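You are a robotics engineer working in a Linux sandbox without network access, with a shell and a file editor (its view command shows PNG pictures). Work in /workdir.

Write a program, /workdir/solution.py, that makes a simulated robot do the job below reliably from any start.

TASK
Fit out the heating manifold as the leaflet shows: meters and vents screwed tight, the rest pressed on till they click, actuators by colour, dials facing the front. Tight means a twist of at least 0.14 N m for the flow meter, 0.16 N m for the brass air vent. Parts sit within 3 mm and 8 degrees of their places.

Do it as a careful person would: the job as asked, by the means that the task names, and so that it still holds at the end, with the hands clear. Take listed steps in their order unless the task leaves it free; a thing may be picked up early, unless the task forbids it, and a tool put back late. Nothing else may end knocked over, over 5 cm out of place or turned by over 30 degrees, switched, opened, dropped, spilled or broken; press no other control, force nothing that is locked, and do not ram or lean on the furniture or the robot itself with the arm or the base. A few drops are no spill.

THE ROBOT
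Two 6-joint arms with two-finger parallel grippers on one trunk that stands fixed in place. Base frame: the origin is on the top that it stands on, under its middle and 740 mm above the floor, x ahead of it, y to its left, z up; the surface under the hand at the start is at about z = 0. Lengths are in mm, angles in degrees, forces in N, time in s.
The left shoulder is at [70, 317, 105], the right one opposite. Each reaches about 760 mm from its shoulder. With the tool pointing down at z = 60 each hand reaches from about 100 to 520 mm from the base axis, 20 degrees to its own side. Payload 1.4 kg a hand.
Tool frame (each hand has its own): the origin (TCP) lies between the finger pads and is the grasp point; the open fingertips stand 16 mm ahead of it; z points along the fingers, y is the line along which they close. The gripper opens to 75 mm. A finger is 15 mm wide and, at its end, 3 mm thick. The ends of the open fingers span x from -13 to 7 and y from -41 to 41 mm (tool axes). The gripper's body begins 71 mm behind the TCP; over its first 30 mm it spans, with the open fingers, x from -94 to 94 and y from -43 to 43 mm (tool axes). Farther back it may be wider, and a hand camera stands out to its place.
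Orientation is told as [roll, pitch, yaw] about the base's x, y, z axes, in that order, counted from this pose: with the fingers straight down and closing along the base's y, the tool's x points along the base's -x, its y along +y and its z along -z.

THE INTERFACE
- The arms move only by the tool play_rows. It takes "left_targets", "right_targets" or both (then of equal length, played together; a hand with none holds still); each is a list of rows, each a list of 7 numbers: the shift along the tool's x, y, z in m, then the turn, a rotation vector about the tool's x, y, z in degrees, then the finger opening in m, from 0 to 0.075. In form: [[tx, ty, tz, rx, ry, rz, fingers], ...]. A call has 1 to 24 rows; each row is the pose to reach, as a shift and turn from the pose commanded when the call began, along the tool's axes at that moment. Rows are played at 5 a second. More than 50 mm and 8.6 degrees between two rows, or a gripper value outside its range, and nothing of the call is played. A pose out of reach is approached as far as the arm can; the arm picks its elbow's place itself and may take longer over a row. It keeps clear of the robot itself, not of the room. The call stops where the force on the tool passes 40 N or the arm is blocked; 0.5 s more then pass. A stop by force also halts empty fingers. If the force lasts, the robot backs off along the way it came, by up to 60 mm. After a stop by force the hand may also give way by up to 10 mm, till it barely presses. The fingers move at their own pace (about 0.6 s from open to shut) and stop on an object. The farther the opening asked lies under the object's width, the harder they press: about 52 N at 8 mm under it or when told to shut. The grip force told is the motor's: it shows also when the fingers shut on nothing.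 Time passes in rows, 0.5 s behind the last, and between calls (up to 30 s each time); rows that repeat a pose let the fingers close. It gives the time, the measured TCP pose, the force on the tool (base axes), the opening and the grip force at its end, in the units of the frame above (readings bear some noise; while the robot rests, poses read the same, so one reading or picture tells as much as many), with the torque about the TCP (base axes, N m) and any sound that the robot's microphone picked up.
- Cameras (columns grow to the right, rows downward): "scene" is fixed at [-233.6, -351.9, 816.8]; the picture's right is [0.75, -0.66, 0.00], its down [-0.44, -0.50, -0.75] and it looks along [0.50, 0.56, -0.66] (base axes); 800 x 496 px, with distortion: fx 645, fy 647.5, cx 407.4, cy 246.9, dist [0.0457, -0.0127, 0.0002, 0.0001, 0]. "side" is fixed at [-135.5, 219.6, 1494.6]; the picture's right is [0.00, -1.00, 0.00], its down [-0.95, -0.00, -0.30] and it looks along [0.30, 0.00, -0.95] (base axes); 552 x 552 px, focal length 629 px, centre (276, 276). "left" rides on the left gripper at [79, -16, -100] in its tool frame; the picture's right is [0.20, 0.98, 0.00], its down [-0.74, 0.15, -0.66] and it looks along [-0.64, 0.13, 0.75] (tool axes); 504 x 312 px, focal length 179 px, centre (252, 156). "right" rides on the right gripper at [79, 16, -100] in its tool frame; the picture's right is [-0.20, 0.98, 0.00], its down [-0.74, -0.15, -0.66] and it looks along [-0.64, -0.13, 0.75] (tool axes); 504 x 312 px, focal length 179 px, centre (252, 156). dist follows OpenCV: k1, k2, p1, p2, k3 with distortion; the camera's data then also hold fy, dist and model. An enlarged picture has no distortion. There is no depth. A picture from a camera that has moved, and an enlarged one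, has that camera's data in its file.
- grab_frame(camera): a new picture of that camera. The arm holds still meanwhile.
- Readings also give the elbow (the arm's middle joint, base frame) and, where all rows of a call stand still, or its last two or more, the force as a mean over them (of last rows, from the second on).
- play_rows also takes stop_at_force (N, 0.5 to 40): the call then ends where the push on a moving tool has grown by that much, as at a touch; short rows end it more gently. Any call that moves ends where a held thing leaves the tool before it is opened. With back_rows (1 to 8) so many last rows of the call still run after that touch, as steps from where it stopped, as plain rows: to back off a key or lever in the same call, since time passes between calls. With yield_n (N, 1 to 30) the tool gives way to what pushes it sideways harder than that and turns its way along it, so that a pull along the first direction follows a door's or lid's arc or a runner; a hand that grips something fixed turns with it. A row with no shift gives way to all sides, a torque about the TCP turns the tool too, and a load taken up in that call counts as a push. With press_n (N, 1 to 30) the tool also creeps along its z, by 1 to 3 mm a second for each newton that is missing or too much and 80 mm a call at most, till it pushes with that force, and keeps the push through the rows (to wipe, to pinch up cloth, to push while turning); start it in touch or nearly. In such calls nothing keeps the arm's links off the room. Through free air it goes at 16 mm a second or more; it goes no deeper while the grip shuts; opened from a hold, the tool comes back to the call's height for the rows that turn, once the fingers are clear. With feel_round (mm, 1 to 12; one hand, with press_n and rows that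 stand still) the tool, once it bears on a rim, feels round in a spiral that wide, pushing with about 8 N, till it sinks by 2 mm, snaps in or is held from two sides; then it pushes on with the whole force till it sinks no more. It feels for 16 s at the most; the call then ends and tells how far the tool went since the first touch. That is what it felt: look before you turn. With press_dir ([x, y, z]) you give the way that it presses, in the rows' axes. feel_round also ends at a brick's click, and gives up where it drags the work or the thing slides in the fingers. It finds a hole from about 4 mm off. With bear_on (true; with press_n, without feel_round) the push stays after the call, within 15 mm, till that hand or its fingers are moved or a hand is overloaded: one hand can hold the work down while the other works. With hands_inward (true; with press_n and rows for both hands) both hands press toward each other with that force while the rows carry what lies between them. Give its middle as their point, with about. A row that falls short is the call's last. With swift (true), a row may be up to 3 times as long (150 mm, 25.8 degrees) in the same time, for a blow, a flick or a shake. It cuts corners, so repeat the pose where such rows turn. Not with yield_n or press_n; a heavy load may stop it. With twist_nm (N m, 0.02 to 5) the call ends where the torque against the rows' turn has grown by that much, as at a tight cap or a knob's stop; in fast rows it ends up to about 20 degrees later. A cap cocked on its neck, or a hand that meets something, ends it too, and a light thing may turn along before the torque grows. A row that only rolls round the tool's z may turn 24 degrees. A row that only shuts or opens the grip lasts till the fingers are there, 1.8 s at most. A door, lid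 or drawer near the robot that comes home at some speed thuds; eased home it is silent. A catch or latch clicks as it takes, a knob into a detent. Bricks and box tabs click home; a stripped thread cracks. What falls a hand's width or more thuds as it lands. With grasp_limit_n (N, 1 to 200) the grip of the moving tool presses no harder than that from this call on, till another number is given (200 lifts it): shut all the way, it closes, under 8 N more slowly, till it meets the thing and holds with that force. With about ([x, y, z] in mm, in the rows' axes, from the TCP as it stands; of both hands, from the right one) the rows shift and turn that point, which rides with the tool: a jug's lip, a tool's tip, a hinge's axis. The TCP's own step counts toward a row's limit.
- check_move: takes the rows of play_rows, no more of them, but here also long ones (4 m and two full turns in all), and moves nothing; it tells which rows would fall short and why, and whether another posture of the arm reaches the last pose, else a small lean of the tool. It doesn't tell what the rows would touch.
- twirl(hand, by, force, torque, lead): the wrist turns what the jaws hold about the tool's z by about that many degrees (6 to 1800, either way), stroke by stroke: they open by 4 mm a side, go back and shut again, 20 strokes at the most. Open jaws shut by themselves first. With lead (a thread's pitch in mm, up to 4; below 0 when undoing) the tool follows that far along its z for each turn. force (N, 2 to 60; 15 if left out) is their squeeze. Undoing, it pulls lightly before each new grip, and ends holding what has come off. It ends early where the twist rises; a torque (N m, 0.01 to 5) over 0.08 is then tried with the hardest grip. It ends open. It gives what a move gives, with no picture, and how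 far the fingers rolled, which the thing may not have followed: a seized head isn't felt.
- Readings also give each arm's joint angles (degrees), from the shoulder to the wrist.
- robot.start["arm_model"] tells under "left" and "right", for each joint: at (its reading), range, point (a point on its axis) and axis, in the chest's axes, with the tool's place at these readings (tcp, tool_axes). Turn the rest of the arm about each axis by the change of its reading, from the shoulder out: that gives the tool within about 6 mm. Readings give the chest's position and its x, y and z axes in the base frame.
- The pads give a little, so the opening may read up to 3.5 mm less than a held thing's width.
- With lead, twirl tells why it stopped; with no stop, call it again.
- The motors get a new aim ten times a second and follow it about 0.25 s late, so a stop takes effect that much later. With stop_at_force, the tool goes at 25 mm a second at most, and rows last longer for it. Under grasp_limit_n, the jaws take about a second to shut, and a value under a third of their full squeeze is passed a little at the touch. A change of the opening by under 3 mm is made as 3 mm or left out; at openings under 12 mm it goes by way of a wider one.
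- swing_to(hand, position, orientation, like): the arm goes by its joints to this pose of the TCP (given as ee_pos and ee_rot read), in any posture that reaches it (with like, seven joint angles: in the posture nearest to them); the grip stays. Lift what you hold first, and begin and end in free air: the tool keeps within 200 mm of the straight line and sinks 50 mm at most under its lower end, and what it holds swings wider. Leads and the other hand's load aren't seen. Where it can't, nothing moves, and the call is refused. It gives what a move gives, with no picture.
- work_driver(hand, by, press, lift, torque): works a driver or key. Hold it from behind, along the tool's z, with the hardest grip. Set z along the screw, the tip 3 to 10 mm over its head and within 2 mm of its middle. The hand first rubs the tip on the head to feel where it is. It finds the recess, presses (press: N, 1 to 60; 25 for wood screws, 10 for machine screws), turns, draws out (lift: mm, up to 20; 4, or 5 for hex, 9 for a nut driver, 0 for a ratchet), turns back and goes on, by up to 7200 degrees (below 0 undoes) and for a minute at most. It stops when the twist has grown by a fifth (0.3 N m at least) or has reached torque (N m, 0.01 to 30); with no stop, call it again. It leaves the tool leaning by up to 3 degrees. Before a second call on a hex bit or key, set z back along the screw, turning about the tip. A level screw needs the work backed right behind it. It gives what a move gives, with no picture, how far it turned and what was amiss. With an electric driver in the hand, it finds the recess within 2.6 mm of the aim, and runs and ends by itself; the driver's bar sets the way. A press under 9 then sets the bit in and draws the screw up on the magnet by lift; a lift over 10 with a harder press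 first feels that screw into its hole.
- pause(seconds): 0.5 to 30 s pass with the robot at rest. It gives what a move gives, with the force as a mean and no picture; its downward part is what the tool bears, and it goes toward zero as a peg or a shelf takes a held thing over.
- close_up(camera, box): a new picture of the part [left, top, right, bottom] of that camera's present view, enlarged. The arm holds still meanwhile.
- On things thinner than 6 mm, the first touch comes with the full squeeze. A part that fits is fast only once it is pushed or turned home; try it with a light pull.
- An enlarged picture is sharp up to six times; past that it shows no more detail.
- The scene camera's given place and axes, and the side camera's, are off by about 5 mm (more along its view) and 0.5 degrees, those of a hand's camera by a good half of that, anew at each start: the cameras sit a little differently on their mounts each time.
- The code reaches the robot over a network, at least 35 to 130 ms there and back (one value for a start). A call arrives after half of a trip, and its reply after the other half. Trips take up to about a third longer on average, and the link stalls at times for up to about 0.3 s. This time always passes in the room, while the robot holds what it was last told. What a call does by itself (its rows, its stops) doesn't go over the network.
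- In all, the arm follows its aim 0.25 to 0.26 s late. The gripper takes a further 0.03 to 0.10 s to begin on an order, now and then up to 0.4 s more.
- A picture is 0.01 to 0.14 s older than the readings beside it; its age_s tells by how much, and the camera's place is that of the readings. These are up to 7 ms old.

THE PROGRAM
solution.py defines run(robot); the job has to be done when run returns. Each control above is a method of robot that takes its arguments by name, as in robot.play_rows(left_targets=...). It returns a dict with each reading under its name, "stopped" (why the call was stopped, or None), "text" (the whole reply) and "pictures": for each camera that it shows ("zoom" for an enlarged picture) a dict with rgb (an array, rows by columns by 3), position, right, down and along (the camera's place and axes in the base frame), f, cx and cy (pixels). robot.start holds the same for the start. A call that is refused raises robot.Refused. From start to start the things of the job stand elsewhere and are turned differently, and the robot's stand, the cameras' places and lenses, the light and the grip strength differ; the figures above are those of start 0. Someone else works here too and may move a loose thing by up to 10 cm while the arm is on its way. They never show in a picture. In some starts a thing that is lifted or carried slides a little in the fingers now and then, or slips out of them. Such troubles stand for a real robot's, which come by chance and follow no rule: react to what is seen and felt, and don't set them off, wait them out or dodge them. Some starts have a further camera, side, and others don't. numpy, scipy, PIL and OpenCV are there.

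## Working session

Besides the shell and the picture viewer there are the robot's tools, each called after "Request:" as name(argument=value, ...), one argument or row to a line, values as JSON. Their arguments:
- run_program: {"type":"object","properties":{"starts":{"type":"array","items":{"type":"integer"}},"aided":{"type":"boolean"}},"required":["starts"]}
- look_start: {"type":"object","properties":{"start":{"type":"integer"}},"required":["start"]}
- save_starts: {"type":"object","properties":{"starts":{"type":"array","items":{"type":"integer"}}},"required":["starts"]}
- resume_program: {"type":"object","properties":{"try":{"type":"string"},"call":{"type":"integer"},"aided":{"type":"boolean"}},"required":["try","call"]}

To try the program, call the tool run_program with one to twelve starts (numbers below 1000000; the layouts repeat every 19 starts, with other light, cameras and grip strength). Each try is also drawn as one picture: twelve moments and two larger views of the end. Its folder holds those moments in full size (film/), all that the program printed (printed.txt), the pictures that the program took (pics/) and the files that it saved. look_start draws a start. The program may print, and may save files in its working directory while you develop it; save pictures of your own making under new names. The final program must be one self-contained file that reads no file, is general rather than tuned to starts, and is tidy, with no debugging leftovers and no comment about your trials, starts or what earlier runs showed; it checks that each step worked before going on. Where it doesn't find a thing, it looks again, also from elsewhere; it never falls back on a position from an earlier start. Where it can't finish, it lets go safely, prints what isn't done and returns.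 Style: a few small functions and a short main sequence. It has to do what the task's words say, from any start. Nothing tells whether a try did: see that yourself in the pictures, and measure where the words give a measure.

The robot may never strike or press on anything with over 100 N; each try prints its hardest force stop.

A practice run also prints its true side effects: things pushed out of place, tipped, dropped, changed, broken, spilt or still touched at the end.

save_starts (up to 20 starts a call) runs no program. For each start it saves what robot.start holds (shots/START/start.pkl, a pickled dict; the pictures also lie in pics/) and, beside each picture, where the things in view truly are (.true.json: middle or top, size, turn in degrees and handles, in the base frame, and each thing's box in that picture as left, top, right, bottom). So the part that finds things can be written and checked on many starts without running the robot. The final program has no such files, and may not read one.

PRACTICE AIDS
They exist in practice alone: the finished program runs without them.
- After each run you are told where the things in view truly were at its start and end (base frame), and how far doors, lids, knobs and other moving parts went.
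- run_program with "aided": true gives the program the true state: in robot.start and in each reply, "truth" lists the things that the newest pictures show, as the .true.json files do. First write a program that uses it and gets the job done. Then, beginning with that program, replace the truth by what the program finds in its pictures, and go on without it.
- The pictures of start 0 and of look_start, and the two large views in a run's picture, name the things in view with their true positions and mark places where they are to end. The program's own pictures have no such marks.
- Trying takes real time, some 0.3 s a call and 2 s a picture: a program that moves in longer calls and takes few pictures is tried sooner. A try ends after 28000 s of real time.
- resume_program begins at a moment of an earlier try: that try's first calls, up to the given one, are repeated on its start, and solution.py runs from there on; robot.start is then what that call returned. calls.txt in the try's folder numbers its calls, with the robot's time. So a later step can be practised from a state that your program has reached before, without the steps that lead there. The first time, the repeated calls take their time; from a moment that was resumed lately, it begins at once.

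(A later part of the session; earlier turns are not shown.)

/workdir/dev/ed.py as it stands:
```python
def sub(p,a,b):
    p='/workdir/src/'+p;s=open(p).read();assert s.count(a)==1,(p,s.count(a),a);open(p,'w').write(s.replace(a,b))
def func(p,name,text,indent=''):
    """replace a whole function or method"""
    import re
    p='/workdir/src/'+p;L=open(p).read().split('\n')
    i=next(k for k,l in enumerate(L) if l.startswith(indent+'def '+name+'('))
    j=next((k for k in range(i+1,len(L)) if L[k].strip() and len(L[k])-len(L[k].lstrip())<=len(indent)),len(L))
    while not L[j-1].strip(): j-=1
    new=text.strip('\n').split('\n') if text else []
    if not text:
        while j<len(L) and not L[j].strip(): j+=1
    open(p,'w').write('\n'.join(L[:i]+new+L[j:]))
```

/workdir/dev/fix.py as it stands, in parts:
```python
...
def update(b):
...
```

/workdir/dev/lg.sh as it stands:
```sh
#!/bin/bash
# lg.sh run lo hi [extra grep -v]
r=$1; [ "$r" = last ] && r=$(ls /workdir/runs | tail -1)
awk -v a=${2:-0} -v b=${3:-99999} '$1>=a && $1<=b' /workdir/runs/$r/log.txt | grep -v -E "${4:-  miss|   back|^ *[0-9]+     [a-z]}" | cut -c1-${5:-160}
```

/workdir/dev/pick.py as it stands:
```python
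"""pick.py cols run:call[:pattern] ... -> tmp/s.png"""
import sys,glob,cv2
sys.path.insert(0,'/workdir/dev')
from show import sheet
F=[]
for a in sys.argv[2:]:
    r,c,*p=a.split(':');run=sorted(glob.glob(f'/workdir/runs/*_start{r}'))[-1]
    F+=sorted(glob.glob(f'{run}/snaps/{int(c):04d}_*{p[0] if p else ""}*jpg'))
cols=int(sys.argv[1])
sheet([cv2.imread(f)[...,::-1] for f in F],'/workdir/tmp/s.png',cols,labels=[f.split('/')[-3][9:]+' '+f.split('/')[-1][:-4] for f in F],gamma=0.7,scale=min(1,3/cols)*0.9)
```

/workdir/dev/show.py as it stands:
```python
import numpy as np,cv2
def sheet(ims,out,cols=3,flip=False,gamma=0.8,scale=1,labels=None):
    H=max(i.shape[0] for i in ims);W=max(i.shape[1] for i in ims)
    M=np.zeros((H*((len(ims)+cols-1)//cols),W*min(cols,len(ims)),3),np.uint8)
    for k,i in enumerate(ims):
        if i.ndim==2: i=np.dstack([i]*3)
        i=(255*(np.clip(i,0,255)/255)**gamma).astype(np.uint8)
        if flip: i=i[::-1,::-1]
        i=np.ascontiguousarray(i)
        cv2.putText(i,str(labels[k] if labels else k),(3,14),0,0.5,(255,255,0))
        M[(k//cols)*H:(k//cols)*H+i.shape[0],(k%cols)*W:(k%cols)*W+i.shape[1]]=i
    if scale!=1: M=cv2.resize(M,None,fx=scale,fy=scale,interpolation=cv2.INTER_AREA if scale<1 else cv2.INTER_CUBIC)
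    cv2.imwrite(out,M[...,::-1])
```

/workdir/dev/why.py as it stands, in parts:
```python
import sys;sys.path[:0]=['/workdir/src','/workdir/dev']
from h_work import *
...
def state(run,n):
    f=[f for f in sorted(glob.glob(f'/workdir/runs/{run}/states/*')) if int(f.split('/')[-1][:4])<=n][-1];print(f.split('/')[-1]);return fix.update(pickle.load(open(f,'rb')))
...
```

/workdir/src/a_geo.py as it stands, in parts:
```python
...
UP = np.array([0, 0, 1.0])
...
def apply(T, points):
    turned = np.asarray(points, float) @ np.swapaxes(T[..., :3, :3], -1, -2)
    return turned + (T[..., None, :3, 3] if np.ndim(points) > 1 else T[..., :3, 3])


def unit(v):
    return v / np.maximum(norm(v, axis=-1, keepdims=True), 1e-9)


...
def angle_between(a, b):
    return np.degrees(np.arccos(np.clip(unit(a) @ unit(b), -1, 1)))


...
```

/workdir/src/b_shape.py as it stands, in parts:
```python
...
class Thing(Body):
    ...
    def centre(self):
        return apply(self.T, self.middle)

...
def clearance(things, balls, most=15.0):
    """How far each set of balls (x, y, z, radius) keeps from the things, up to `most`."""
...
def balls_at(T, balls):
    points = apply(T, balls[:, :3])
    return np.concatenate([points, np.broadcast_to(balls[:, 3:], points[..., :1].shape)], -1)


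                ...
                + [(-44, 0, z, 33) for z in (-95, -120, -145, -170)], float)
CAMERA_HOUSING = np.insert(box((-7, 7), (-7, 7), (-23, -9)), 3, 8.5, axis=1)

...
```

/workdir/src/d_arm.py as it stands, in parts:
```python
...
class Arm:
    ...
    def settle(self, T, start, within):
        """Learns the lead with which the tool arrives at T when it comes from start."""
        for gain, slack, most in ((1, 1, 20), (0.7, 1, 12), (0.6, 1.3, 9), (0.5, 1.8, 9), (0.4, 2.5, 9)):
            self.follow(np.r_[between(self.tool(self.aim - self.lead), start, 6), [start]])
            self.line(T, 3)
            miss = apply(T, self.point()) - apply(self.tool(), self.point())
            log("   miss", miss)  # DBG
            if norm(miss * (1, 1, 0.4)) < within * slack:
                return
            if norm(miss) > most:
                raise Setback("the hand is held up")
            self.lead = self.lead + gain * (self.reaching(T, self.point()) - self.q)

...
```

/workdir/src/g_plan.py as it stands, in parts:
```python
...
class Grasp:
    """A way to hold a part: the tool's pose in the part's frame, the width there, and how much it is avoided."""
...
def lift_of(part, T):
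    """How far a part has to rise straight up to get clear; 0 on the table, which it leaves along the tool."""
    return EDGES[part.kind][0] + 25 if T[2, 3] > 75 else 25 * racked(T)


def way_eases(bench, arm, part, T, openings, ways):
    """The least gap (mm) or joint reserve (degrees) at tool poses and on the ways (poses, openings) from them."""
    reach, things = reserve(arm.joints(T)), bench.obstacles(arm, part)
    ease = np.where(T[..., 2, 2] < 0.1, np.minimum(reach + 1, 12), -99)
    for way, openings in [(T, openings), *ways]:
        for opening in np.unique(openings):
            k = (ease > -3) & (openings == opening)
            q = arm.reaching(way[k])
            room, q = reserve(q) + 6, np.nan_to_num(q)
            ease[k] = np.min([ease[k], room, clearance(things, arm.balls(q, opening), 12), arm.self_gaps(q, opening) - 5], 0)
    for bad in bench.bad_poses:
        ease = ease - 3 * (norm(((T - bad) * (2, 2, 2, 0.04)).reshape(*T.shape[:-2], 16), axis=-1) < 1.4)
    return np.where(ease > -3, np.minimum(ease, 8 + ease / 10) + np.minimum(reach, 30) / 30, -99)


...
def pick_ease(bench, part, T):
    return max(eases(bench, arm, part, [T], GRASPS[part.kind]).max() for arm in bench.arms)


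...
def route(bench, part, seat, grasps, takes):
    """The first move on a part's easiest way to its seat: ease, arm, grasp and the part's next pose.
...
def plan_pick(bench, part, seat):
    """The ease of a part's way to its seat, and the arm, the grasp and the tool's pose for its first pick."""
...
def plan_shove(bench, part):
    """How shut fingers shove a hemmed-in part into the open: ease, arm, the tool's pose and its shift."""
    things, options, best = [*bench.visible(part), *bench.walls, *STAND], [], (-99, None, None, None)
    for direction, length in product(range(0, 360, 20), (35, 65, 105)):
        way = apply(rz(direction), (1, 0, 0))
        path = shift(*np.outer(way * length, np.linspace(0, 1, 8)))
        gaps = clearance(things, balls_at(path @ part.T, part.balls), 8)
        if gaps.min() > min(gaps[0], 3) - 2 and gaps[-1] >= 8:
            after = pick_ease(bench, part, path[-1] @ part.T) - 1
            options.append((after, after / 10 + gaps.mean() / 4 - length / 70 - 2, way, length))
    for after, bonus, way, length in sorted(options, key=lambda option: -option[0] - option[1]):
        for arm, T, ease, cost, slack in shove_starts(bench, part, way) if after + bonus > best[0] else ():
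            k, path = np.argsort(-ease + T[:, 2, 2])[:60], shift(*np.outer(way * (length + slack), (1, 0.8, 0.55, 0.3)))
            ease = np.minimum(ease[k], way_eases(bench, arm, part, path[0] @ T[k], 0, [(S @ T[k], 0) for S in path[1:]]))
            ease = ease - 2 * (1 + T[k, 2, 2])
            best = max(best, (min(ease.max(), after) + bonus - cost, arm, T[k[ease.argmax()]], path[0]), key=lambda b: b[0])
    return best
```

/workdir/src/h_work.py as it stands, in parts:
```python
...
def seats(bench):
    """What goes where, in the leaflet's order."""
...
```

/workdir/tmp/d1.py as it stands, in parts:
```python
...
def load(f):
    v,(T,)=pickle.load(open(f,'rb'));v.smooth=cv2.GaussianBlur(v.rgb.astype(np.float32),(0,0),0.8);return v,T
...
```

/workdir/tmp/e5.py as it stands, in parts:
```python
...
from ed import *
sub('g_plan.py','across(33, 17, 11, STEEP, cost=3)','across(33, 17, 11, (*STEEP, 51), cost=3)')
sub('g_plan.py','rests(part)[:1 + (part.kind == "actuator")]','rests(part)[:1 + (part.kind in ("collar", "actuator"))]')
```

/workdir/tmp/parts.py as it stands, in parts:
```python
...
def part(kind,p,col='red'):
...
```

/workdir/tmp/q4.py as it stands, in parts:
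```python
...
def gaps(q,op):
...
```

```bash
cd /workdir; dev/lg.sh 057_start53 900 1110 "  miss|   back|^ *[0-9]+     [a-z]|   at |  seat|route|dragged" 110 | sed 's/green actuator//'; echo; dev/lg.sh 057_start54 810 950 "  miss|   back|^ *[0-9]+     [a-z]|   at |  seat|route|dragged|inspect" 110| sed 's/green actuator//'; echo; dev/lg.sh 057_start53 660 673 "xx" 150 | tail -5;  dev/lg.sh 057_start79 1318 1323 "xx" 330 | tail -4; dev/lg.sh 057_start56 1374 1383 "xx" 330 | tail -5;  python dev/pick.py 4 53:921 53:942 53:988 53:1004 53:1069 54:829 54:846 56:1067
```

```text
 900   ! play_rows stopped in row 3 (right hand): the torque grew by the amount asked; the commanded pose is n
 901    stroke 11 2 131.71 32.60 [-0.03, 0.06, -0.01] [0.4, -0.2, -0.5]
 906   check vent 0.77 [ 0.4 -0.2 -0.1  0.  -0.3 44.3]
 906 == 
 906  pick  [298.3  94.1  21.1] -0.20 left 10
 906  drag 5.88
 911   inspect  0.33 0.62 [-2.  -0.3 -0.2] [-0.   0.1 -0.3]
 921   inspect  -0.25 0.42 [-11.7  -9.5  -1.7] [ -0.   -0.  -19.7]
 923   inspect  0.27 0.67 [-20.6 -16.8   0.1] [ -0.    0.  -53.5]
 923  pick  [334.2  77.3  20.9] -102.49 left 8
 923  drag 4.09
 927   inspect  0.39 0.84 [-0.8 -1.8  0.1] [-0.  -0.  -1.1]
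 942   inspect  -0.40 -0.91 [0.2 0.7 0.1] [ -0.   -0.  -21.6]
 944   inspect  -0.38 -0.66 [33.7 17.5 -1.5] [  -0.1    0.  -110.4]
 944 !! SETBACK the  is not where it was
 968   maybe  [327.  84.  21.] 480.57
 972   inspect  0.57 0.85 [ 0.3 -0.3  3.4] [ 0.  0. -2.]
 972  pick  [327.1  83.3  24.4] -102.49 left 8
 972  drag 4.76
 978   inspect  0.39 0.79 [-0.5 -1.2 -3.4] [0.1 0.1 0.3]
 988   inspect  -0.37 -0.58 [-12.3   4.3  -0.7] [  0.    0.  -13.8]
 990   inspect  0.37 0.75 [ 24.4 -31.8   0.6] [0.  0.  2.3]
 990  pick  [324.9  97.4  21.6] -102.49 left 8
 990  drag 4.97
 994   inspect  0.57 0.86 [-1.  -1.9  0.3] [-0.  -0.  -0.3]
1004   inspect  -0.31 0.15 [ 14.7 -14.5   0.3] [ -0.   -0.  -20.8]
1006   inspect  0.29 0.83 [ 11.7 -27.5  -0.7] [-0.  -0.  19.5]
1006  pick  [308.  112.5  21.2] -0.01 left 11
1006  drag 5.23
1010   inspect  0.43 0.79 [ 0.4 -1.   0. ] [-0.  -0.  -0.1]
1022   inspect  -0.40 -0.89 [ 2.4 -2.5 -0. ] [-0.  -0.   6.6]
1024   inspect  -0.47 -0.70 [35.8 24.   4.3] [-78.  -53.8 -54.1]
1024 !! SETBACK the  is not where it was
1050   maybe  [300.  96.  21.] 537.06
1053   inspect  0.31 0.85 [ 0.3 -2.4  0.1] [-0.  -0.1 -0.7]
1053  pick  [300.1  93.8  21.4] -102.49 left 8
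1053  drag 5.10
1057   inspect  0.42 0.73 [ 0.   1.1 -0.3] [ 0.   0.2 -0.2]
1069   inspect  -0.36 -0.63 [ 7.6 -6.8  0.1] [-0.   0.  -2.3]
1071   inspect  0.35 0.67 [  6.9 -40.2   0.1] [-0. -0.  3.]
1071  pick  [301.1 109.7  21.1] 2.45 left 11
1071  drag 5.13
1075   inspect  0.41 0.84 [-0.3 -2.2 -0. ] [-0.  -0.1  0.3]
1085   inspect  -0.25 0.54 [ 14.  -16.5   0.1] [ 0.  -0.  19.1]
1087   inspect  0.37 0.84 [ 14.7 -23.6  -0. ] [ 0.   0.1 12.7]
1087  pick  [291.7 131.   21.1] 7.83 left 11
1091   inspect  0.28 0.64 [ 0.3 -0.1 -0.3] [-0.   0.  -0.1]
1097   grip 41.00 for 42 59.60
1100   held 0.72 [-2.8  0.8  0.5 -0.5 -0.3 -0.6] of 0.68 0.72 0.72 0.00
1100  deliver 8.42 [314.3 379.9  21. ]
1103   held 0.64 [ 0. -0.  0.  0. -0.  0.] of 0.64 0.64 0.64 0.00
1108   down [ 0.4 -0.   0.7 -0.2 -0.6 -0. ]
1110  pick  [341. 380.  21.] 9.92 left 8

 813   check vent 0.76 [ -0.2   0.2   0.2   0.1  -0.6 149. ]
 813 == 
 813  pick  [361.4 -11.8  20.3] 1.96 left 13
 813  drag 9.21
 831  pick  [275.7 -31.7  21.4] 2.01 right 15
 831  drag 8.30
 848 !! SETBACK the  is not where it was
 874   maybe  [325. -43.  21.] 489.08
 877  pick  [323.3 -44.6  22.7] 2.36 right 15
 877  drag 4.40
 891  pick  [332.1 -26.7  23.3] 3.74 right 15
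 891  drag 9.28
 907  pick  [383.2 -54.3  21.8] -102.49 left 8
 907  drag 5.83
 923  pick  [414.7 -89.   21.4] 0.17 right 14
 923  drag 6.12
 941  pick  [416.9  -3.7  24. ] 10.12 right 7

 668   inspect collar 0.47 0.60 [-2.7 -1.6  2.4] [-0.  -0.   0.7]
 670    miss [-4.7 -2.8 -9.8]
 672    miss [ 2.7 -0.1 12.7]
 672 !! SETBACK the hand is held up
 673  pick collar [533.4  84.5  13.3] 6.35 left 5
1320 !! refused swing_to it found no way there; nothing moved
1322 !! SETBACK a pose is out of reach
1322  pick dial [ 288.8 -339.6    9. ] -1.30 right 43
1322  drag 2.69
1378   lowered [ 0.3 -0.3  2.3] tilt 0.31 [-2.0, -0.3, 4.0]
1379    push 0 [ 0.8 -0.8  0.6] [-1.6, 0.2, 3.0]
1380    push 4 [-0.  -1.8 -0.3] [-1.8, 0.0, 7.6]
1381   ! play_rows left hand out of reach, approached as far as the arm can: row 7 (row 7: the arm would meet the robot's body; short by 5.0 mm and 1.0 degrees)
1382 !! SETBACK a pose is out of reach
```

View /workdir/tmp/s.png

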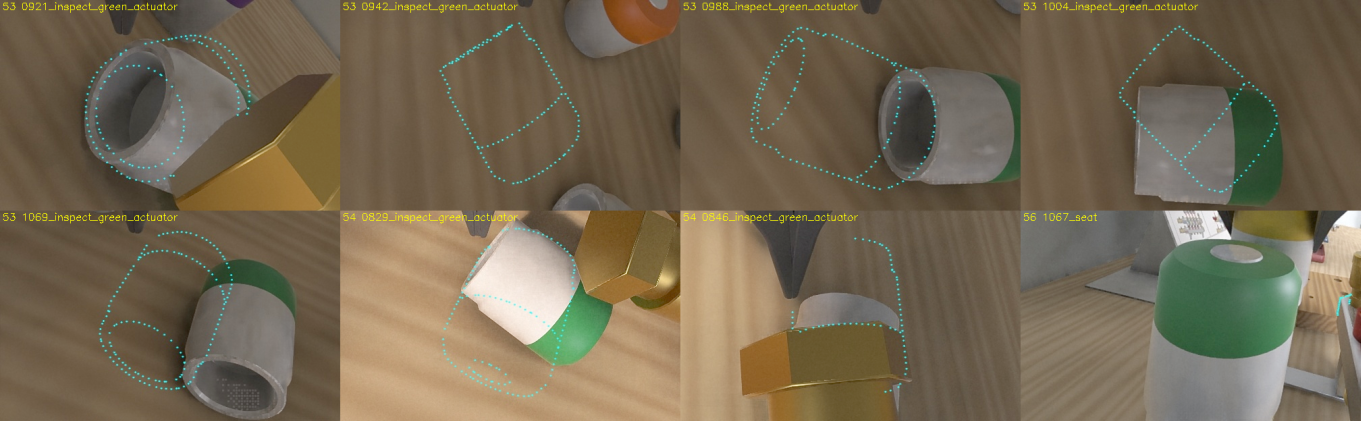

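```bash
cd /workdir; cat > tmp/e1.py <<'EOF'
import sys;sys.path[:0]=['/workdir/dev']
from ed import *
sub('g_plan.py','''    for bad in bench.bad_poses:
        ease = ease - 3''','''    k = ease > -3
    blind = np.zeros(k.shape)
    blind[k] = clearance(things, balls_at(T[k], SIGHT_LINE * (1, arm.side, 1, 1)), 1) < 0
    for bad in bench.bad_poses:
        ease = ease - 3''')
sub('g_plan.py','''+ np.minimum(reach, 30) / 30, -99)''','''+ np.minimum(reach, 30) / 30 - 2.5 * blind, -99)''')
sub('b_shape.py','''CAMERA_HOUSING =''','''SIGHT_LINE = np.linspace((60, 12, -100, 6), (28, 5, -44, 6), 4)
CAMERA_HOUSING =''')
sub('g_plan.py','''            options.append((after, after / 10 + gaps.mean() / 4 - length / 70 - 2, way, length))''','''            room = clearance(things, np.array([[(*apply(path[-1], part.centre())[:2], 70, 0)]]), 80)[0]
            options.append((after, after / 10 + gaps.mean() / 4 + room / 15 - length / 70 - 6, way, length))''')
sub('d_arm.py','''(0.7, 1, 12), (0.6, 1.3, 9)''','''(0.7, 1, 11), (0.6, 1.3, 9)''')
sub('d_arm.py','''            if norm(miss) > most:''','''            if norm(miss) > 20 or miss @ unit((T - start)[:3, 3]) > most:''')
EOF
python tmp/e1.py; cat > tmp/t4.py <<'EOF'
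import sys;sys.path[:0]=['/workdir/src','/workdir/dev']
from h_work import *
import pickle,fix,time
for L in map(int,sys.argv[1:]):
    b=fix.update(pickle.load(open(f'tmp/L{L}.pkl','rb')));S=seats(b);out='';o2=''
    for name,seat in S:
        sp=[p for p in b.parts if p.name==name and not p.fitted and p.T is not None]
        if not sp: out+='   --';continue
        p=max(sp,key=lambda p:pick_ease(b,p,p.T));e=plan_pick(b,p,seat)[0];out+=f'{max(e,-9):3.0f}'
        if e<4 and not lift_of(p,p.T):
            d,a,T,M=plan_shove(b,p)
            o2+=f"\n      {name} {p.centre().round()} {e:.1f} -> {d:.1f} "+('' if a is None else f"tip z {apply(T,(0,0,16))[2]:.0f} lean {angle_between(-T[:3,2],UP):.0f} move {M[:2,3].round()}")
        p.T=seat;p.fitted=p.seated=True
    print(f'{L:2d}',out,o2,flush=True)
EOF
python tmp/t4.py 0 1 2 3 4 5 6 7 8 > tmp/a.txt 2>&1 & python tmp/t4.py 9 10 11 12 13 14 15 16 17 18 > tmp/b.txt 2>&1; wait; cat tmp/a.txt tmp/b.txt
cat > tmp/t6.py <<'EOF'
import sys;sys.path[:0]=['/workdir/dev']
from why import *
for r,n in (('057_start53',906),('057_start53',923),('057_start53',972),('057_start53',1006),('057_start54',813),('057_start54',831),('057_start54',907)):
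    b=state(r,n);p=next(p for p in b.parts if p.name=='green actuator');d,a,T,M=plan_shove(b,p)
    print(p.centre().round(),p.T[:3,2].round(1),round(d,1),f"tip z {apply(T,(0,0,16))[2]:.0f} lean {angle_between(-T[:3,2],UP):.0f} move {M[:2,3].round()}")
b=state('057_start56',1062);a=next(a for a in b.arms if a.held);takes = np.array([[20 if o is a else -99] for o in b.arms]);e,_,_,P=route(b,a.held,seats(b)[11][1],[Grasp(inv(a.hold),a.grasp.width)],takes);print(e,P[:3,3],(P@inv(a.hold))[:3,2])
EOF
python tmp/t6.py | grep -v pkl
```

```text
 0  10 12 12 12  7  7  7  8 12 10  9  6 10 10 -9  9  8  7 
      blue handle [626. 552.   9.] -102.5 -> 7.2 tip z 5 lean 36 move [-34.  28.]
 1  12 12 12 12  8  8  7  8 12 11 -9 -1  2 10 10 -9 10  7 
      green actuator [321. 519.  26.] -102.4 -> -5.2 tip z 52 lean 12 move [ 18. 103.]
      yellow actuator [382. 807.  21.] -1.1 -> -7.3 tip z 42 lean 36 move [-99.  36.]
      purple actuator [446. 559.  21.] 2.1 -> 6.3 tip z 42 lean 24 move [35.  0.]
      red handle [538. 406.   9.] -102.5 -> 9.8 tip z 5 lean 12 move [-22. -38.]
 2  12 12 12 12  8  8  8  6 11 12  5  7 12  7  8  7 10  7 
 3  12 12 12 12  6  6  6  8 12 12 12  7 10  8  7 -9 -1 -1 
      red handle [157. 360.   9.] -102.5 -> 8.8 tip z 5 lean 12 move [ 34. -28.]
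      dial [ 157. -230.    7.] -0.6 -> 3.7 tip z 4 lean 36 move [ 22. -38.]
      dial [ 280. -349.    8.] -1.2 -> 2.7 tip z 4 lean 24 move [-114.    0.]
 4  11 11 11 11  8  7  6   -- 12 11 11  6  6  8  8  8  7  3 
      dial [ 366. -441.    7.] 3.3 -> 2.3 tip z 14 lean 24 move [-11. -64.]
 5  12 10 10 12  8  8  6  6 11 10 12 11  7 11  8  8  8  7 
 6  12 12 12 12  6  8  6  6 12 12 -6  7 10 10  7 -9 10  8 
      green actuator [324. -50.  26.] -5.8 -> -0.3 tip z 52 lean 48 move [80. 67.]
      red handle [ 233. -254.    8.] -102.5 -> 5.7 tip z 5 lean 36 move [-37.  64.]
 7  12 12 12 12  8  8  6  5 12 11 12 10 10  8  8  8  8 -2 
      dial [ 446. -363.    8.] -2.3 -> 4.2 tip z 4 lean 12 move [ 20. 112.]
 8  12 12 12 12  8  8  8  6 12 11 12  7  7 11  8  9 11  8 
 9  12 11 12 11  8  7  7  5 12 11  8  6 10  8  8  9 10  8 
10  12 12 12 10  8  8  8  8 12 11  8  7  7 11  8  7  7  0 
      dial [441. 166.   7.] 0.1 -> 3.1 tip z 14 lean 24 move [ 27. -22.]
11  12 12 12 12  6  6  8  6 12 12 11  7  7 10  9  7  8  8 
12  12 12 12 12  6  6  6  6 12 12  7  7  7 11  7  8 11 10 
13  12 12 12 12  8  8  6  6 12 11 11  7  7 11  8  8  8  6 
14  12 11 12 12  6  6  6  2 12 12 11  9 10  7  8  7  9  6 
      collar [335.  35.  11.] 1.8 -> 7.0 tip z 17 lean 36 move [11. 64.]
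15  12 11 12 12  6  8  8  6 12 11 -0 10  9 10 10  8  9  7 
      green actuator [308.  77.  21.] -0.3 -> 6.2 tip z 42 lean 12 move [-32.  56.]
16  12 12 12 12  8  8  8  6 12 12  3  9 10 10  8  9  8 -9 
      green actuator [360.  -9.  21.] 2.9 -> 10.2 tip z 12 lean 36 move [114.   0.]
      dial [ 276. -477.    7.] -102.5 -> -0.7 tip z 14 lean 12 move [ 99. -36.]
17  12 12 12 12  8  6  6  6 12 12 12  8 10 12  8  8 10  6 
18  11 11 11 11  8  8  6  6 12 11 11  7 10 10  8  6  7  0 
      dial [ 230. -380.    8.] 0.5 -> 3.7 tip z 15 lean 24 move [-53. -91.]
[298.  94.  21.] [ 1.   0.2 -0. ] 6.1 tip z 42 lean 12 move [-32.  56.]
[334.  77.  21.] [ 0.7 -0.7 -0. ] 4.5 tip z 42 lean 36 move [-52.  91.]
[327.  83.  24.] [ 0.7 -0.7 -0. ] 5.0 tip z 45 lean 36 move [-80.  67.]
[308. 113.  21.] [ 0.9 -0.3 -0. ] 5.4 tip z 42 lean 12 move [-32.  56.]
[361. -12.  20.] [-1.   0.1 -0. ] 10.2 tip z 12 lean 36 move [114.   0.]
[276. -32.  21.] [-0.3 -1.  -0. ] 7.1 tip z 12 lean 36 move [57. 48.]
[383. -54.  22.] [-0.8 -0.6 -0. ] 5.3 tip z 12 lean 48 move [ 70. -25.]
8.252462120245875 [374.7  54.1 128.8] [-0.  -0.7 -0.7]
```

```bash
cd /workdir; ls; ls src old; wc -l src/*; cat dev/cfg.py; cat solution.py; df -h . | tail -1
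```

```text
dev
old
pics
runs
shots
solution.py
src
start0
tmp
old:
solution_046.py
src1
src_ctx_0333
src_ctx_0512
src_ctx_n

src:
__pycache__
a_geo.py
b_shape.py
c_sight.py
d_arm.py
e_bench.py
f_find.py
g_plan.py
h_work.py
      0 src/__pycache__
     71 src/a_geo.py
    210 src/b_shape.py
    194 src/c_sight.py
    254 src/d_arm.py
    171 src/e_bench.py
    256 src/f_find.py
    183 src/g_plan.py
    572 src/h_work.py
   1911 total
steps=range(18);halt=True
import sys;sys.path[:0]=['/workdir/dev']
from x3 import run
/dev/vda        252G   13G   70G  15% /wc: src/__pycache__: Is a directory
```

```bash
cd /workdir; grep -n "def \|^class " src/h_work.py src/g_*.py | head -120; cat tmp/t4.py
```

```text
src/h_work.py:5:def about(point, T):
src/h_work.py:10:def any_pose(arm, part, starts, offsets, spread, things=()):
src/h_work.py:25:def tumbled(part):
src/h_work.py:30:def loose_fits(bench, arm, part, whole):
src/h_work.py:51:def inspect(bench, arm, part):
src/h_work.py:69:def see_held(arm):
src/h_work.py:94:def see_seat(bench, arm, seat):
src/h_work.py:107:def look_at(bench, part, sides=(UP,)):
src/h_work.py:123:def see_stem(bench, dial):
src/h_work.py:134:def search(bench, part, near):
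src/h_work.py:155:class Lost(Setback):
src/h_work.py:159:def close_on(arm, part, grasp, T):
src/h_work.py:175:def release(arm):
src/h_work.py:184:def pick(bench, part, arm, grasp, T):
src/h_work.py:196:def shove(bench, part, arm, T, move):
src/h_work.py:222:def set_down(bench, arm, P):
src/h_work.py:239:def put_back(bench, arm):
src/h_work.py:250:def height(part, seat):
src/h_work.py:254:def on_axis(part, seat, rise=0):
src/h_work.py:259:def press(arm, seat, forces):
src/h_work.py:273:def put_on(bench, arm, seat):
src/h_work.py:277:    def above(rise):
src/h_work.py:312:def free_arc(bench, arm, seat):
src/h_work.py:320:def swivel(arm, seat, T, start, end, **options):
src/h_work.py:326:def thread_caught(bench, arm, seat):
src/h_work.py:341:def regrasp(bench, part, seat):
src/h_work.py:350:def take_seated(bench, arm, part, grasp, T):
src/h_work.py:359:def tighten(bench, arm, seat):
src/h_work.py:383:def turn_dial(bench, part, seat):
src/h_work.py:408:def leave_seated(arm, seat):
src/h_work.py:414:def fasten(bench, part, seat):
src/h_work.py:432:def stands_high(bench, arm, part, seat):
src/h_work.py:443:def faces_front(bench, dial, seat):
src/h_work.py:462:def seats(bench):
src/h_work.py:473:def fetch(bench, part, seat):
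src/h_work.py:491:def deliver(bench, arm, seat):
src/h_work.py:503:def recover(bench, part, seat, trouble):
src/h_work.py:521:def install(bench, name, seat):
src/h_work.py:550:def clear_hands(bench):
src/h_work.py:561:def run(robot):
src/g_plan.py:10:class Grasp:
src/g_plan.py:13:    def __init__(self, tool, width, cost=0):
src/g_plan.py:18:def across(width, height, ahead, pitches, turn=np.eye(4), cost=0):
src/g_plan.py:38:def spins(part):
src/g_plan.py:43:def lift_of(part, T):
src/g_plan.py:48:def way_eases(bench, arm, part, T, openings, ways):
src/g_plan.py:66:def eases(bench, arm, part, poses, grasps, lifted=True):
src/g_plan.py:77:def opening_for(width, T):
src/g_plan.py:81:def roomy_opening(bench, arm, part, grasp, T):
src/g_plan.py:90:def pick_ease(bench, part, T):
src/g_plan.py:94:def free_poses(bench, part):
src/g_plan.py:111:def route(bench, part, seat, grasps, takes):
src/g_plan.py:139:def plan_pick(bench, part, seat):
src/g_plan.py:148:def shove_starts(bench, part, way):
src/g_plan.py:166:def plan_shove(bench, part):
import sys;sys.path[:0]=['/workdir/src','/workdir/dev']
from h_work import *
import pickle,fix,time
for L in map(int,sys.argv[1:]):
    b=fix.update(pickle.load(open(f'tmp/L{L}.pkl','rb')));S=seats(b);out='';o2=''
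    for name,seat in S:
        sp=[p for p in b.parts if p.name==name and not p.fitted and p.T is not None]
        if not sp: out+='   --';continue
        p=max(sp,key=lambda p:pick_ease(b,p,p.T));e=plan_pick(b,p,seat)[0];out+=f'{max(e,-9):3.0f}'
        if e<4 and not lift_of(p,p.T):
            d,a,T,M=plan_shove(b,p)
            o2+=f"\n      {name} {p.centre().round()} {e:.1f} -> {d:.1f} "+('' if a is None else f"tip z {apply(T,(0,0,16))[2]:.0f} lean {angle_between(-T[:3,2],UP):.0f} move {M[:2,3].round()}")
        p.T=seat;p.fitted=p.seated=True
    print(f'{L:2d}',out,o2,flush=True)
```

```bash
cd /workdir; cat src/g_plan.py
```

```text
from f_find import *
# ---------------------------------------------------------------- planning

EASY, BACK = 6, 40
THREADED = ("meter", "vent")
# How far above its seat a part meets each edge that it has to pass.
EDGES = dict(meter=[7.5], vent=[7.5], collar=[73, 37.5], actuator=[12.4], handle=[10], dial=[24.3])


class Grasp:
    """A way to hold a part: the tool's pose in the part's frame, the width there, and how much it is avoided."""

    def __init__(self, tool, width, cost=0):
        self.tool, self.width, self.cost = tool, width, cost
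        self.steep, self.by_wall = tool[2, 2] < -0.93, width < 8


def across(width, height, ahead, pitches, turn=np.eye(4), cost=0):
    """Grasps of the point at a height on a part's axis, which lies so far ahead of the TCP."""
    return [Grasp(shift(z=height) @ turn @ ry(-pitch) @ DOWN @ shift(z=-ahead), width, cost) for pitch in pitches]


STEEP, FLAT = (0, 8, -15, 15, -30, 30, 45), (60, 75, 90, 110, 130, -50, -70, -90, -110, -130)
GRASPS = dict(
    meter=across(19, 57, 0, STEEP) + across(19, 48, 8, FLAT),
    vent=across(34, 44, 0, STEEP) + across(32, 33, 3, FLAT),
    collar=across(33, 11, 9, STEEP) + across(33, 11, 4, FLAT) + across(33, 17, 11, (*STEEP, 51), cost=3)
    + [grasp for side, lean in product((-1, 1), (0, 14, 28))
       for grasp in across(5, 22, 8, (0, 12, -12), shift(1.5, 13.6 * side) @ rx(-lean * side), cost=2 + lean / 20)],
    actuator=across(42, 40, 0, STEEP) + across(42, 40, 5, FLAT) + across(42, 42, 10, STEEP, cost=3),
    handle=across(18, 10, 8, STEEP) + across(60, 15, 10, (68, *FLAT), rz(90))
    + across(16, 8, 10, STEEP, rx(90)) + across(16, 8, 10, STEEP, rx(90) @ rz(180)),
    dial=across(14, 55, 0, STEEP, rz(90)) + across(40, 51, 6, STEEP)
    + [grasp for angle in (0, -25, 25, -50, 50, 130, 155, 180, 205, 230)
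       for grasp in across(40, 51, 11.5, FLAT[:5], rx(angle), cost=abs(angle) > 0)])


def spins(part):
    """The turns about its axis that leave a part the same."""
    return rz(np.arange(0, 360, 180 if part.kind in ("handle", "dial") else 15))


def lift_of(part, T):
    """How far a part has to rise straight up to get clear; 0 on the table, which it leaves along the tool."""
    return EDGES[part.kind][0] + 25 if T[2, 3] > 75 else 25 * racked(T)


def way_eases(bench, arm, part, T, openings, ways):
    """The least gap (mm) or joint reserve (degrees) at tool poses and on the ways (poses, openings) from them."""
    reach, things = reserve(arm.joints(T)), bench.obstacles(arm, part)
    ease = np.where(T[..., 2, 2] < 0.1, np.minimum(reach + 1, 12), -99)
    for way, openings in [(T, openings), *ways]:
        for opening in np.unique(openings):
            k = (ease > -3) & (openings == opening)
            q = arm.reaching(way[k])
            room, q = reserve(q) + 6, np.nan_to_num(q)
            ease[k] = np.min([ease[k], room, clearance(things, arm.balls(q, opening), 12), arm.self_gaps(q, opening) - 5], 0)
    k = ease > -3
    blind = np.zeros(k.shape)
    blind[k] = clearance(things, balls_at(T[k], SIGHT_LINE * (1, arm.side, 1, 1)), 1) < 0
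    for bad in bench.bad_poses:
        ease = ease - 3 * (norm(((T - bad) * (2, 2, 2, 0.04)).reshape(*T.shape[:-2], 16), axis=-1) < 1.4)
    return np.where(ease > -3, np.minimum(ease, 8 + ease / 10) + np.minimum(reach, 30) / 30 - 2.5 * blind, -99)


def eases(bench, arm, part, poses, grasps, lifted=True):
    """How freely an arm takes or leaves a part, by pose, grasp and spin."""
    T = np.asarray(poses)[:, None, None] @ spins(part) @ np.array([grasp.tool for grasp in grasps])[:, None]
    widths, costs = np.array([(grasp.width, grasp.cost) for grasp in grasps]).T[..., None]
    lift = lift_of(part, poses[0])
    openings = opening_for(widths, poses[0])
    ways = [(T @ shift(z=-k * max(BACK, lift - 15)), openings) for k in (0.5, 1)]
    ways += [(shift(z=k * lift) @ T, widths) for k in (0.4, 0.7, 1) if lift and lifted]
    return way_eases(bench, arm, part, T, openings, ways) - costs - T[..., 2, 2]


def opening_for(width, T):
    return np.minimum(width + (10 if T[2, 3] > 75 else 14), 75)


def roomy_opening(bench, arm, part, grasp, T):
    """The opening that leaves the fingers as much room round a part as they have beside them."""
    q, things = arm.reaching(T @ shift(z=np.array([0, -12, -24]))), bench.obstacles(arm, part)
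    openings = np.minimum(opening_for(grasp.width, part.T) + np.array([0, 4, 8, 12]) * (not grasp.by_wall), 75)
    rooms = [min((opening - grasp.width) / 2, clearance(things, balls_at(arm.tool(q), finger_balls(opening))).min() + 1)
             for opening in openings]
    return openings[np.argmax(rooms)]


def pick_ease(bench, part, T):
    return max(eases(bench, arm, part, [T], GRASPS[part.kind]).max() for arm in bench.arms)


def free_poses(bench, part):
    """Poses at free places of the table in which a part can be left for a while."""
    points = cells(bench, 15, 8).reshape(-1, 3)
    room = clearance([*bench.visible(part), *bench.walls, *STAND], np.insert(points, 3, 0, axis=1)[:, None], 110)
    room = np.where((room > 45) & (points[:, 0] > 110), room, -1e3)
    for bad in bench.bad_poses:
        room[norm(points - bad[:3, 3], axis=1) < 70] -= 60
    left, right = (norm(points - arm.foot[:3, 3], axis=1) for arm in bench.arms)
    poses = []
    for off in (abs(left - 400), abs(right - 400), abs(left - 290), abs(right - 290), *[np.maximum(left, right)] * 2):
        place = points[(room - 0.4 * off).argmax()]
        room = np.where(norm(points - place, axis=1) < 100, -1e3, room)
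        poses += [shift(*place[:2]) @ rz(yaw) @ rest for rest in rests(part)[:1 + (part.kind in ("collar", "actuator"))]
                  for yaw in ([0] if all_round(part, rest) else range(0, 360, 30))]
    return np.array(poses)


def route(bench, part, seat, grasps, takes):
    """The first move on a part's easiest way to its seat: ease, arm, grasp and the part's next pose.

    `takes` tells how easily each arm gets each grasp now. Where no grasp serves at both ends, the part
    is left on the table and taken anew, twice at the most.
    """
    every = grasps + [grasp for grasp in GRASPS[part.kind] if grasp not in grasps]
    goals = seat @ rz(np.arange(0, 180, 15)) if part.kind == "dial" else seat[None]
    puts = np.array([eases(bench, arm, part, goals, every) for arm in bench.arms])
    if part.kind in THREADED:
        puts = np.min([np.roll(puts, k, -1) for k in range(4)], 0)
    puts -= np.array([1.5 * (not grasp.steep) + 99 * grasp.by_wall for grasp in every])[:, None]
    onward = puts
    if np.minimum(takes, onward.max((1, 3))[:, :len(grasps)]).max() < EASY:
        spots = free_poses(bench, part)
        stays = np.array([eases(bench, arm, part, spots, every) for arm in bench.arms])
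        worth = puts.max((1, 3))
        for _ in range(2):
            spot_worth = np.minimum(stays.max(3), worth[:, None]).max((0, 2)) - 2
            relays = np.minimum(stays, spot_worth[:, None, None]) + stays / 100
            worth = np.maximum(worth, relays.max((1, 3)))
        goals, onward = np.r_[goals, spots], np.concatenate([onward, relays], 1)
    onward, takes = onward[:, :, :len(grasps)], takes[:, None, :, None]
    total = np.minimum(takes, onward) + (takes + onward) / 20
    arm, goal, grasp, spin = np.unravel_index(total.argmax(), total.shape)
    return total.max(), bench.arms[arm], grasps[grasp], goals[goal] @ spins(part)[spin]


def plan_pick(bench, part, seat):
    """The ease of a part's way to its seat, and the arm, the grasp and the tool's pose for its first pick."""
    grasps = GRASPS[part.kind]
    takes = np.array([eases(bench, arm, part, [part.T], grasps)[0] for arm in bench.arms])
    ease, arm, grasp, _ = route(bench, part, seat, grasps, takes.max(2))
    spin = takes[bench.arms.index(arm), grasps.index(grasp)].argmax()
    return ease, arm, grasp, part.T @ spins(part)[spin] @ grasp.tool


def shove_starts(bench, part, way):
    """Where shut fingers can begin to shove a part one way: just behind it or, less surely, set on its top.

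    Gives arms, tool poses, their eases, how much they are avoided, and how far the fingers go before the part follows.
    """
    azimuth, lean, roll = grid(range(0, 360, 30), (0, 12, 24, 36, 48), range(0, 360, 30))
    turns = rz(azimuth) @ ry(-lean) @ rz(roll - azimuth) @ DOWN @ shift(z=-16)
    middle, balls = apply(part.T, part.bulk), balls_at(part.T, part.balls)
    ahead, aside = apply(inv(shift(*middle) @ rz(heading(way))), balls[:, :3])[:, :2].T
    behind = middle + way * ((ahead - balls[:, 3])[abs(aside) < balls[:, 3] + 8].min() - 13)
    hollow, top = part.kind == "collar" and all_round(part, part.T), part.corners()[:, 2].max()
    for place, cost, slack in (((*behind[:2], 0.28 * top), 0, 9), ((*middle[:2], top - 5 * hollow), 0 if hollow else 5, 0)):
        T = shift(*place) @ turns
        T = T[clearance([part], balls_at(T, finger_balls(0))) > 3] if slack else T
        for arm in bench.arms if len(T) else ():
            yield arm, T, way_eases(bench, arm, part, T, 0, [(T @ shift(z=-BACK), 0)]), cost, slack


def plan_shove(bench, part):
    """How shut fingers shove a hemmed-in part into the open: ease, arm, the tool's pose and its shift."""
    things, options, best = [*bench.visible(part), *bench.walls, *STAND], [], (-99, None, None, None)
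    for direction, length in product(range(0, 360, 20), (35, 65, 105)):
        way = apply(rz(direction), (1, 0, 0))
        path = shift(*np.outer(way * length, np.linspace(0, 1, 8)))
        gaps = clearance(things, balls_at(path @ part.T, part.balls), 8)
        if gaps.min() > min(gaps[0], 3) - 2 and gaps[-1] >= 8:
            after = pick_ease(bench, part, path[-1] @ part.T) - 1
            room = clearance(things, np.array([[(*apply(path[-1], part.centre())[:2], 70, 0)]]), 80)[0]
            options.append((after, after / 10 + gaps.mean() / 4 + room / 15 - length / 70 - 6, way, length))
    for after, bonus, way, length in sorted(options, key=lambda option: -option[0] - option[1]):
        for arm, T, ease, cost, slack in shove_starts(bench, part, way) if after + bonus > best[0] else ():
            k, path = np.argsort(-ease + T[:, 2, 2])[:60], shift(*np.outer(way * (length + slack), (1, 0.8, 0.55, 0.3)))
            ease = np.minimum(ease[k], way_eases(bench, arm, part, path[0] @ T[k], 0, [(S @ T[k], 0) for S in path[1:]]))
            ease = ease - 2 * (1 + T[k, 2, 2])
            best = max(best, (min(ease.max(), after) + bonus - cost, arm, T[k[ease.argmax()]], path[0]), key=lambda b: b[0])
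    return best
```

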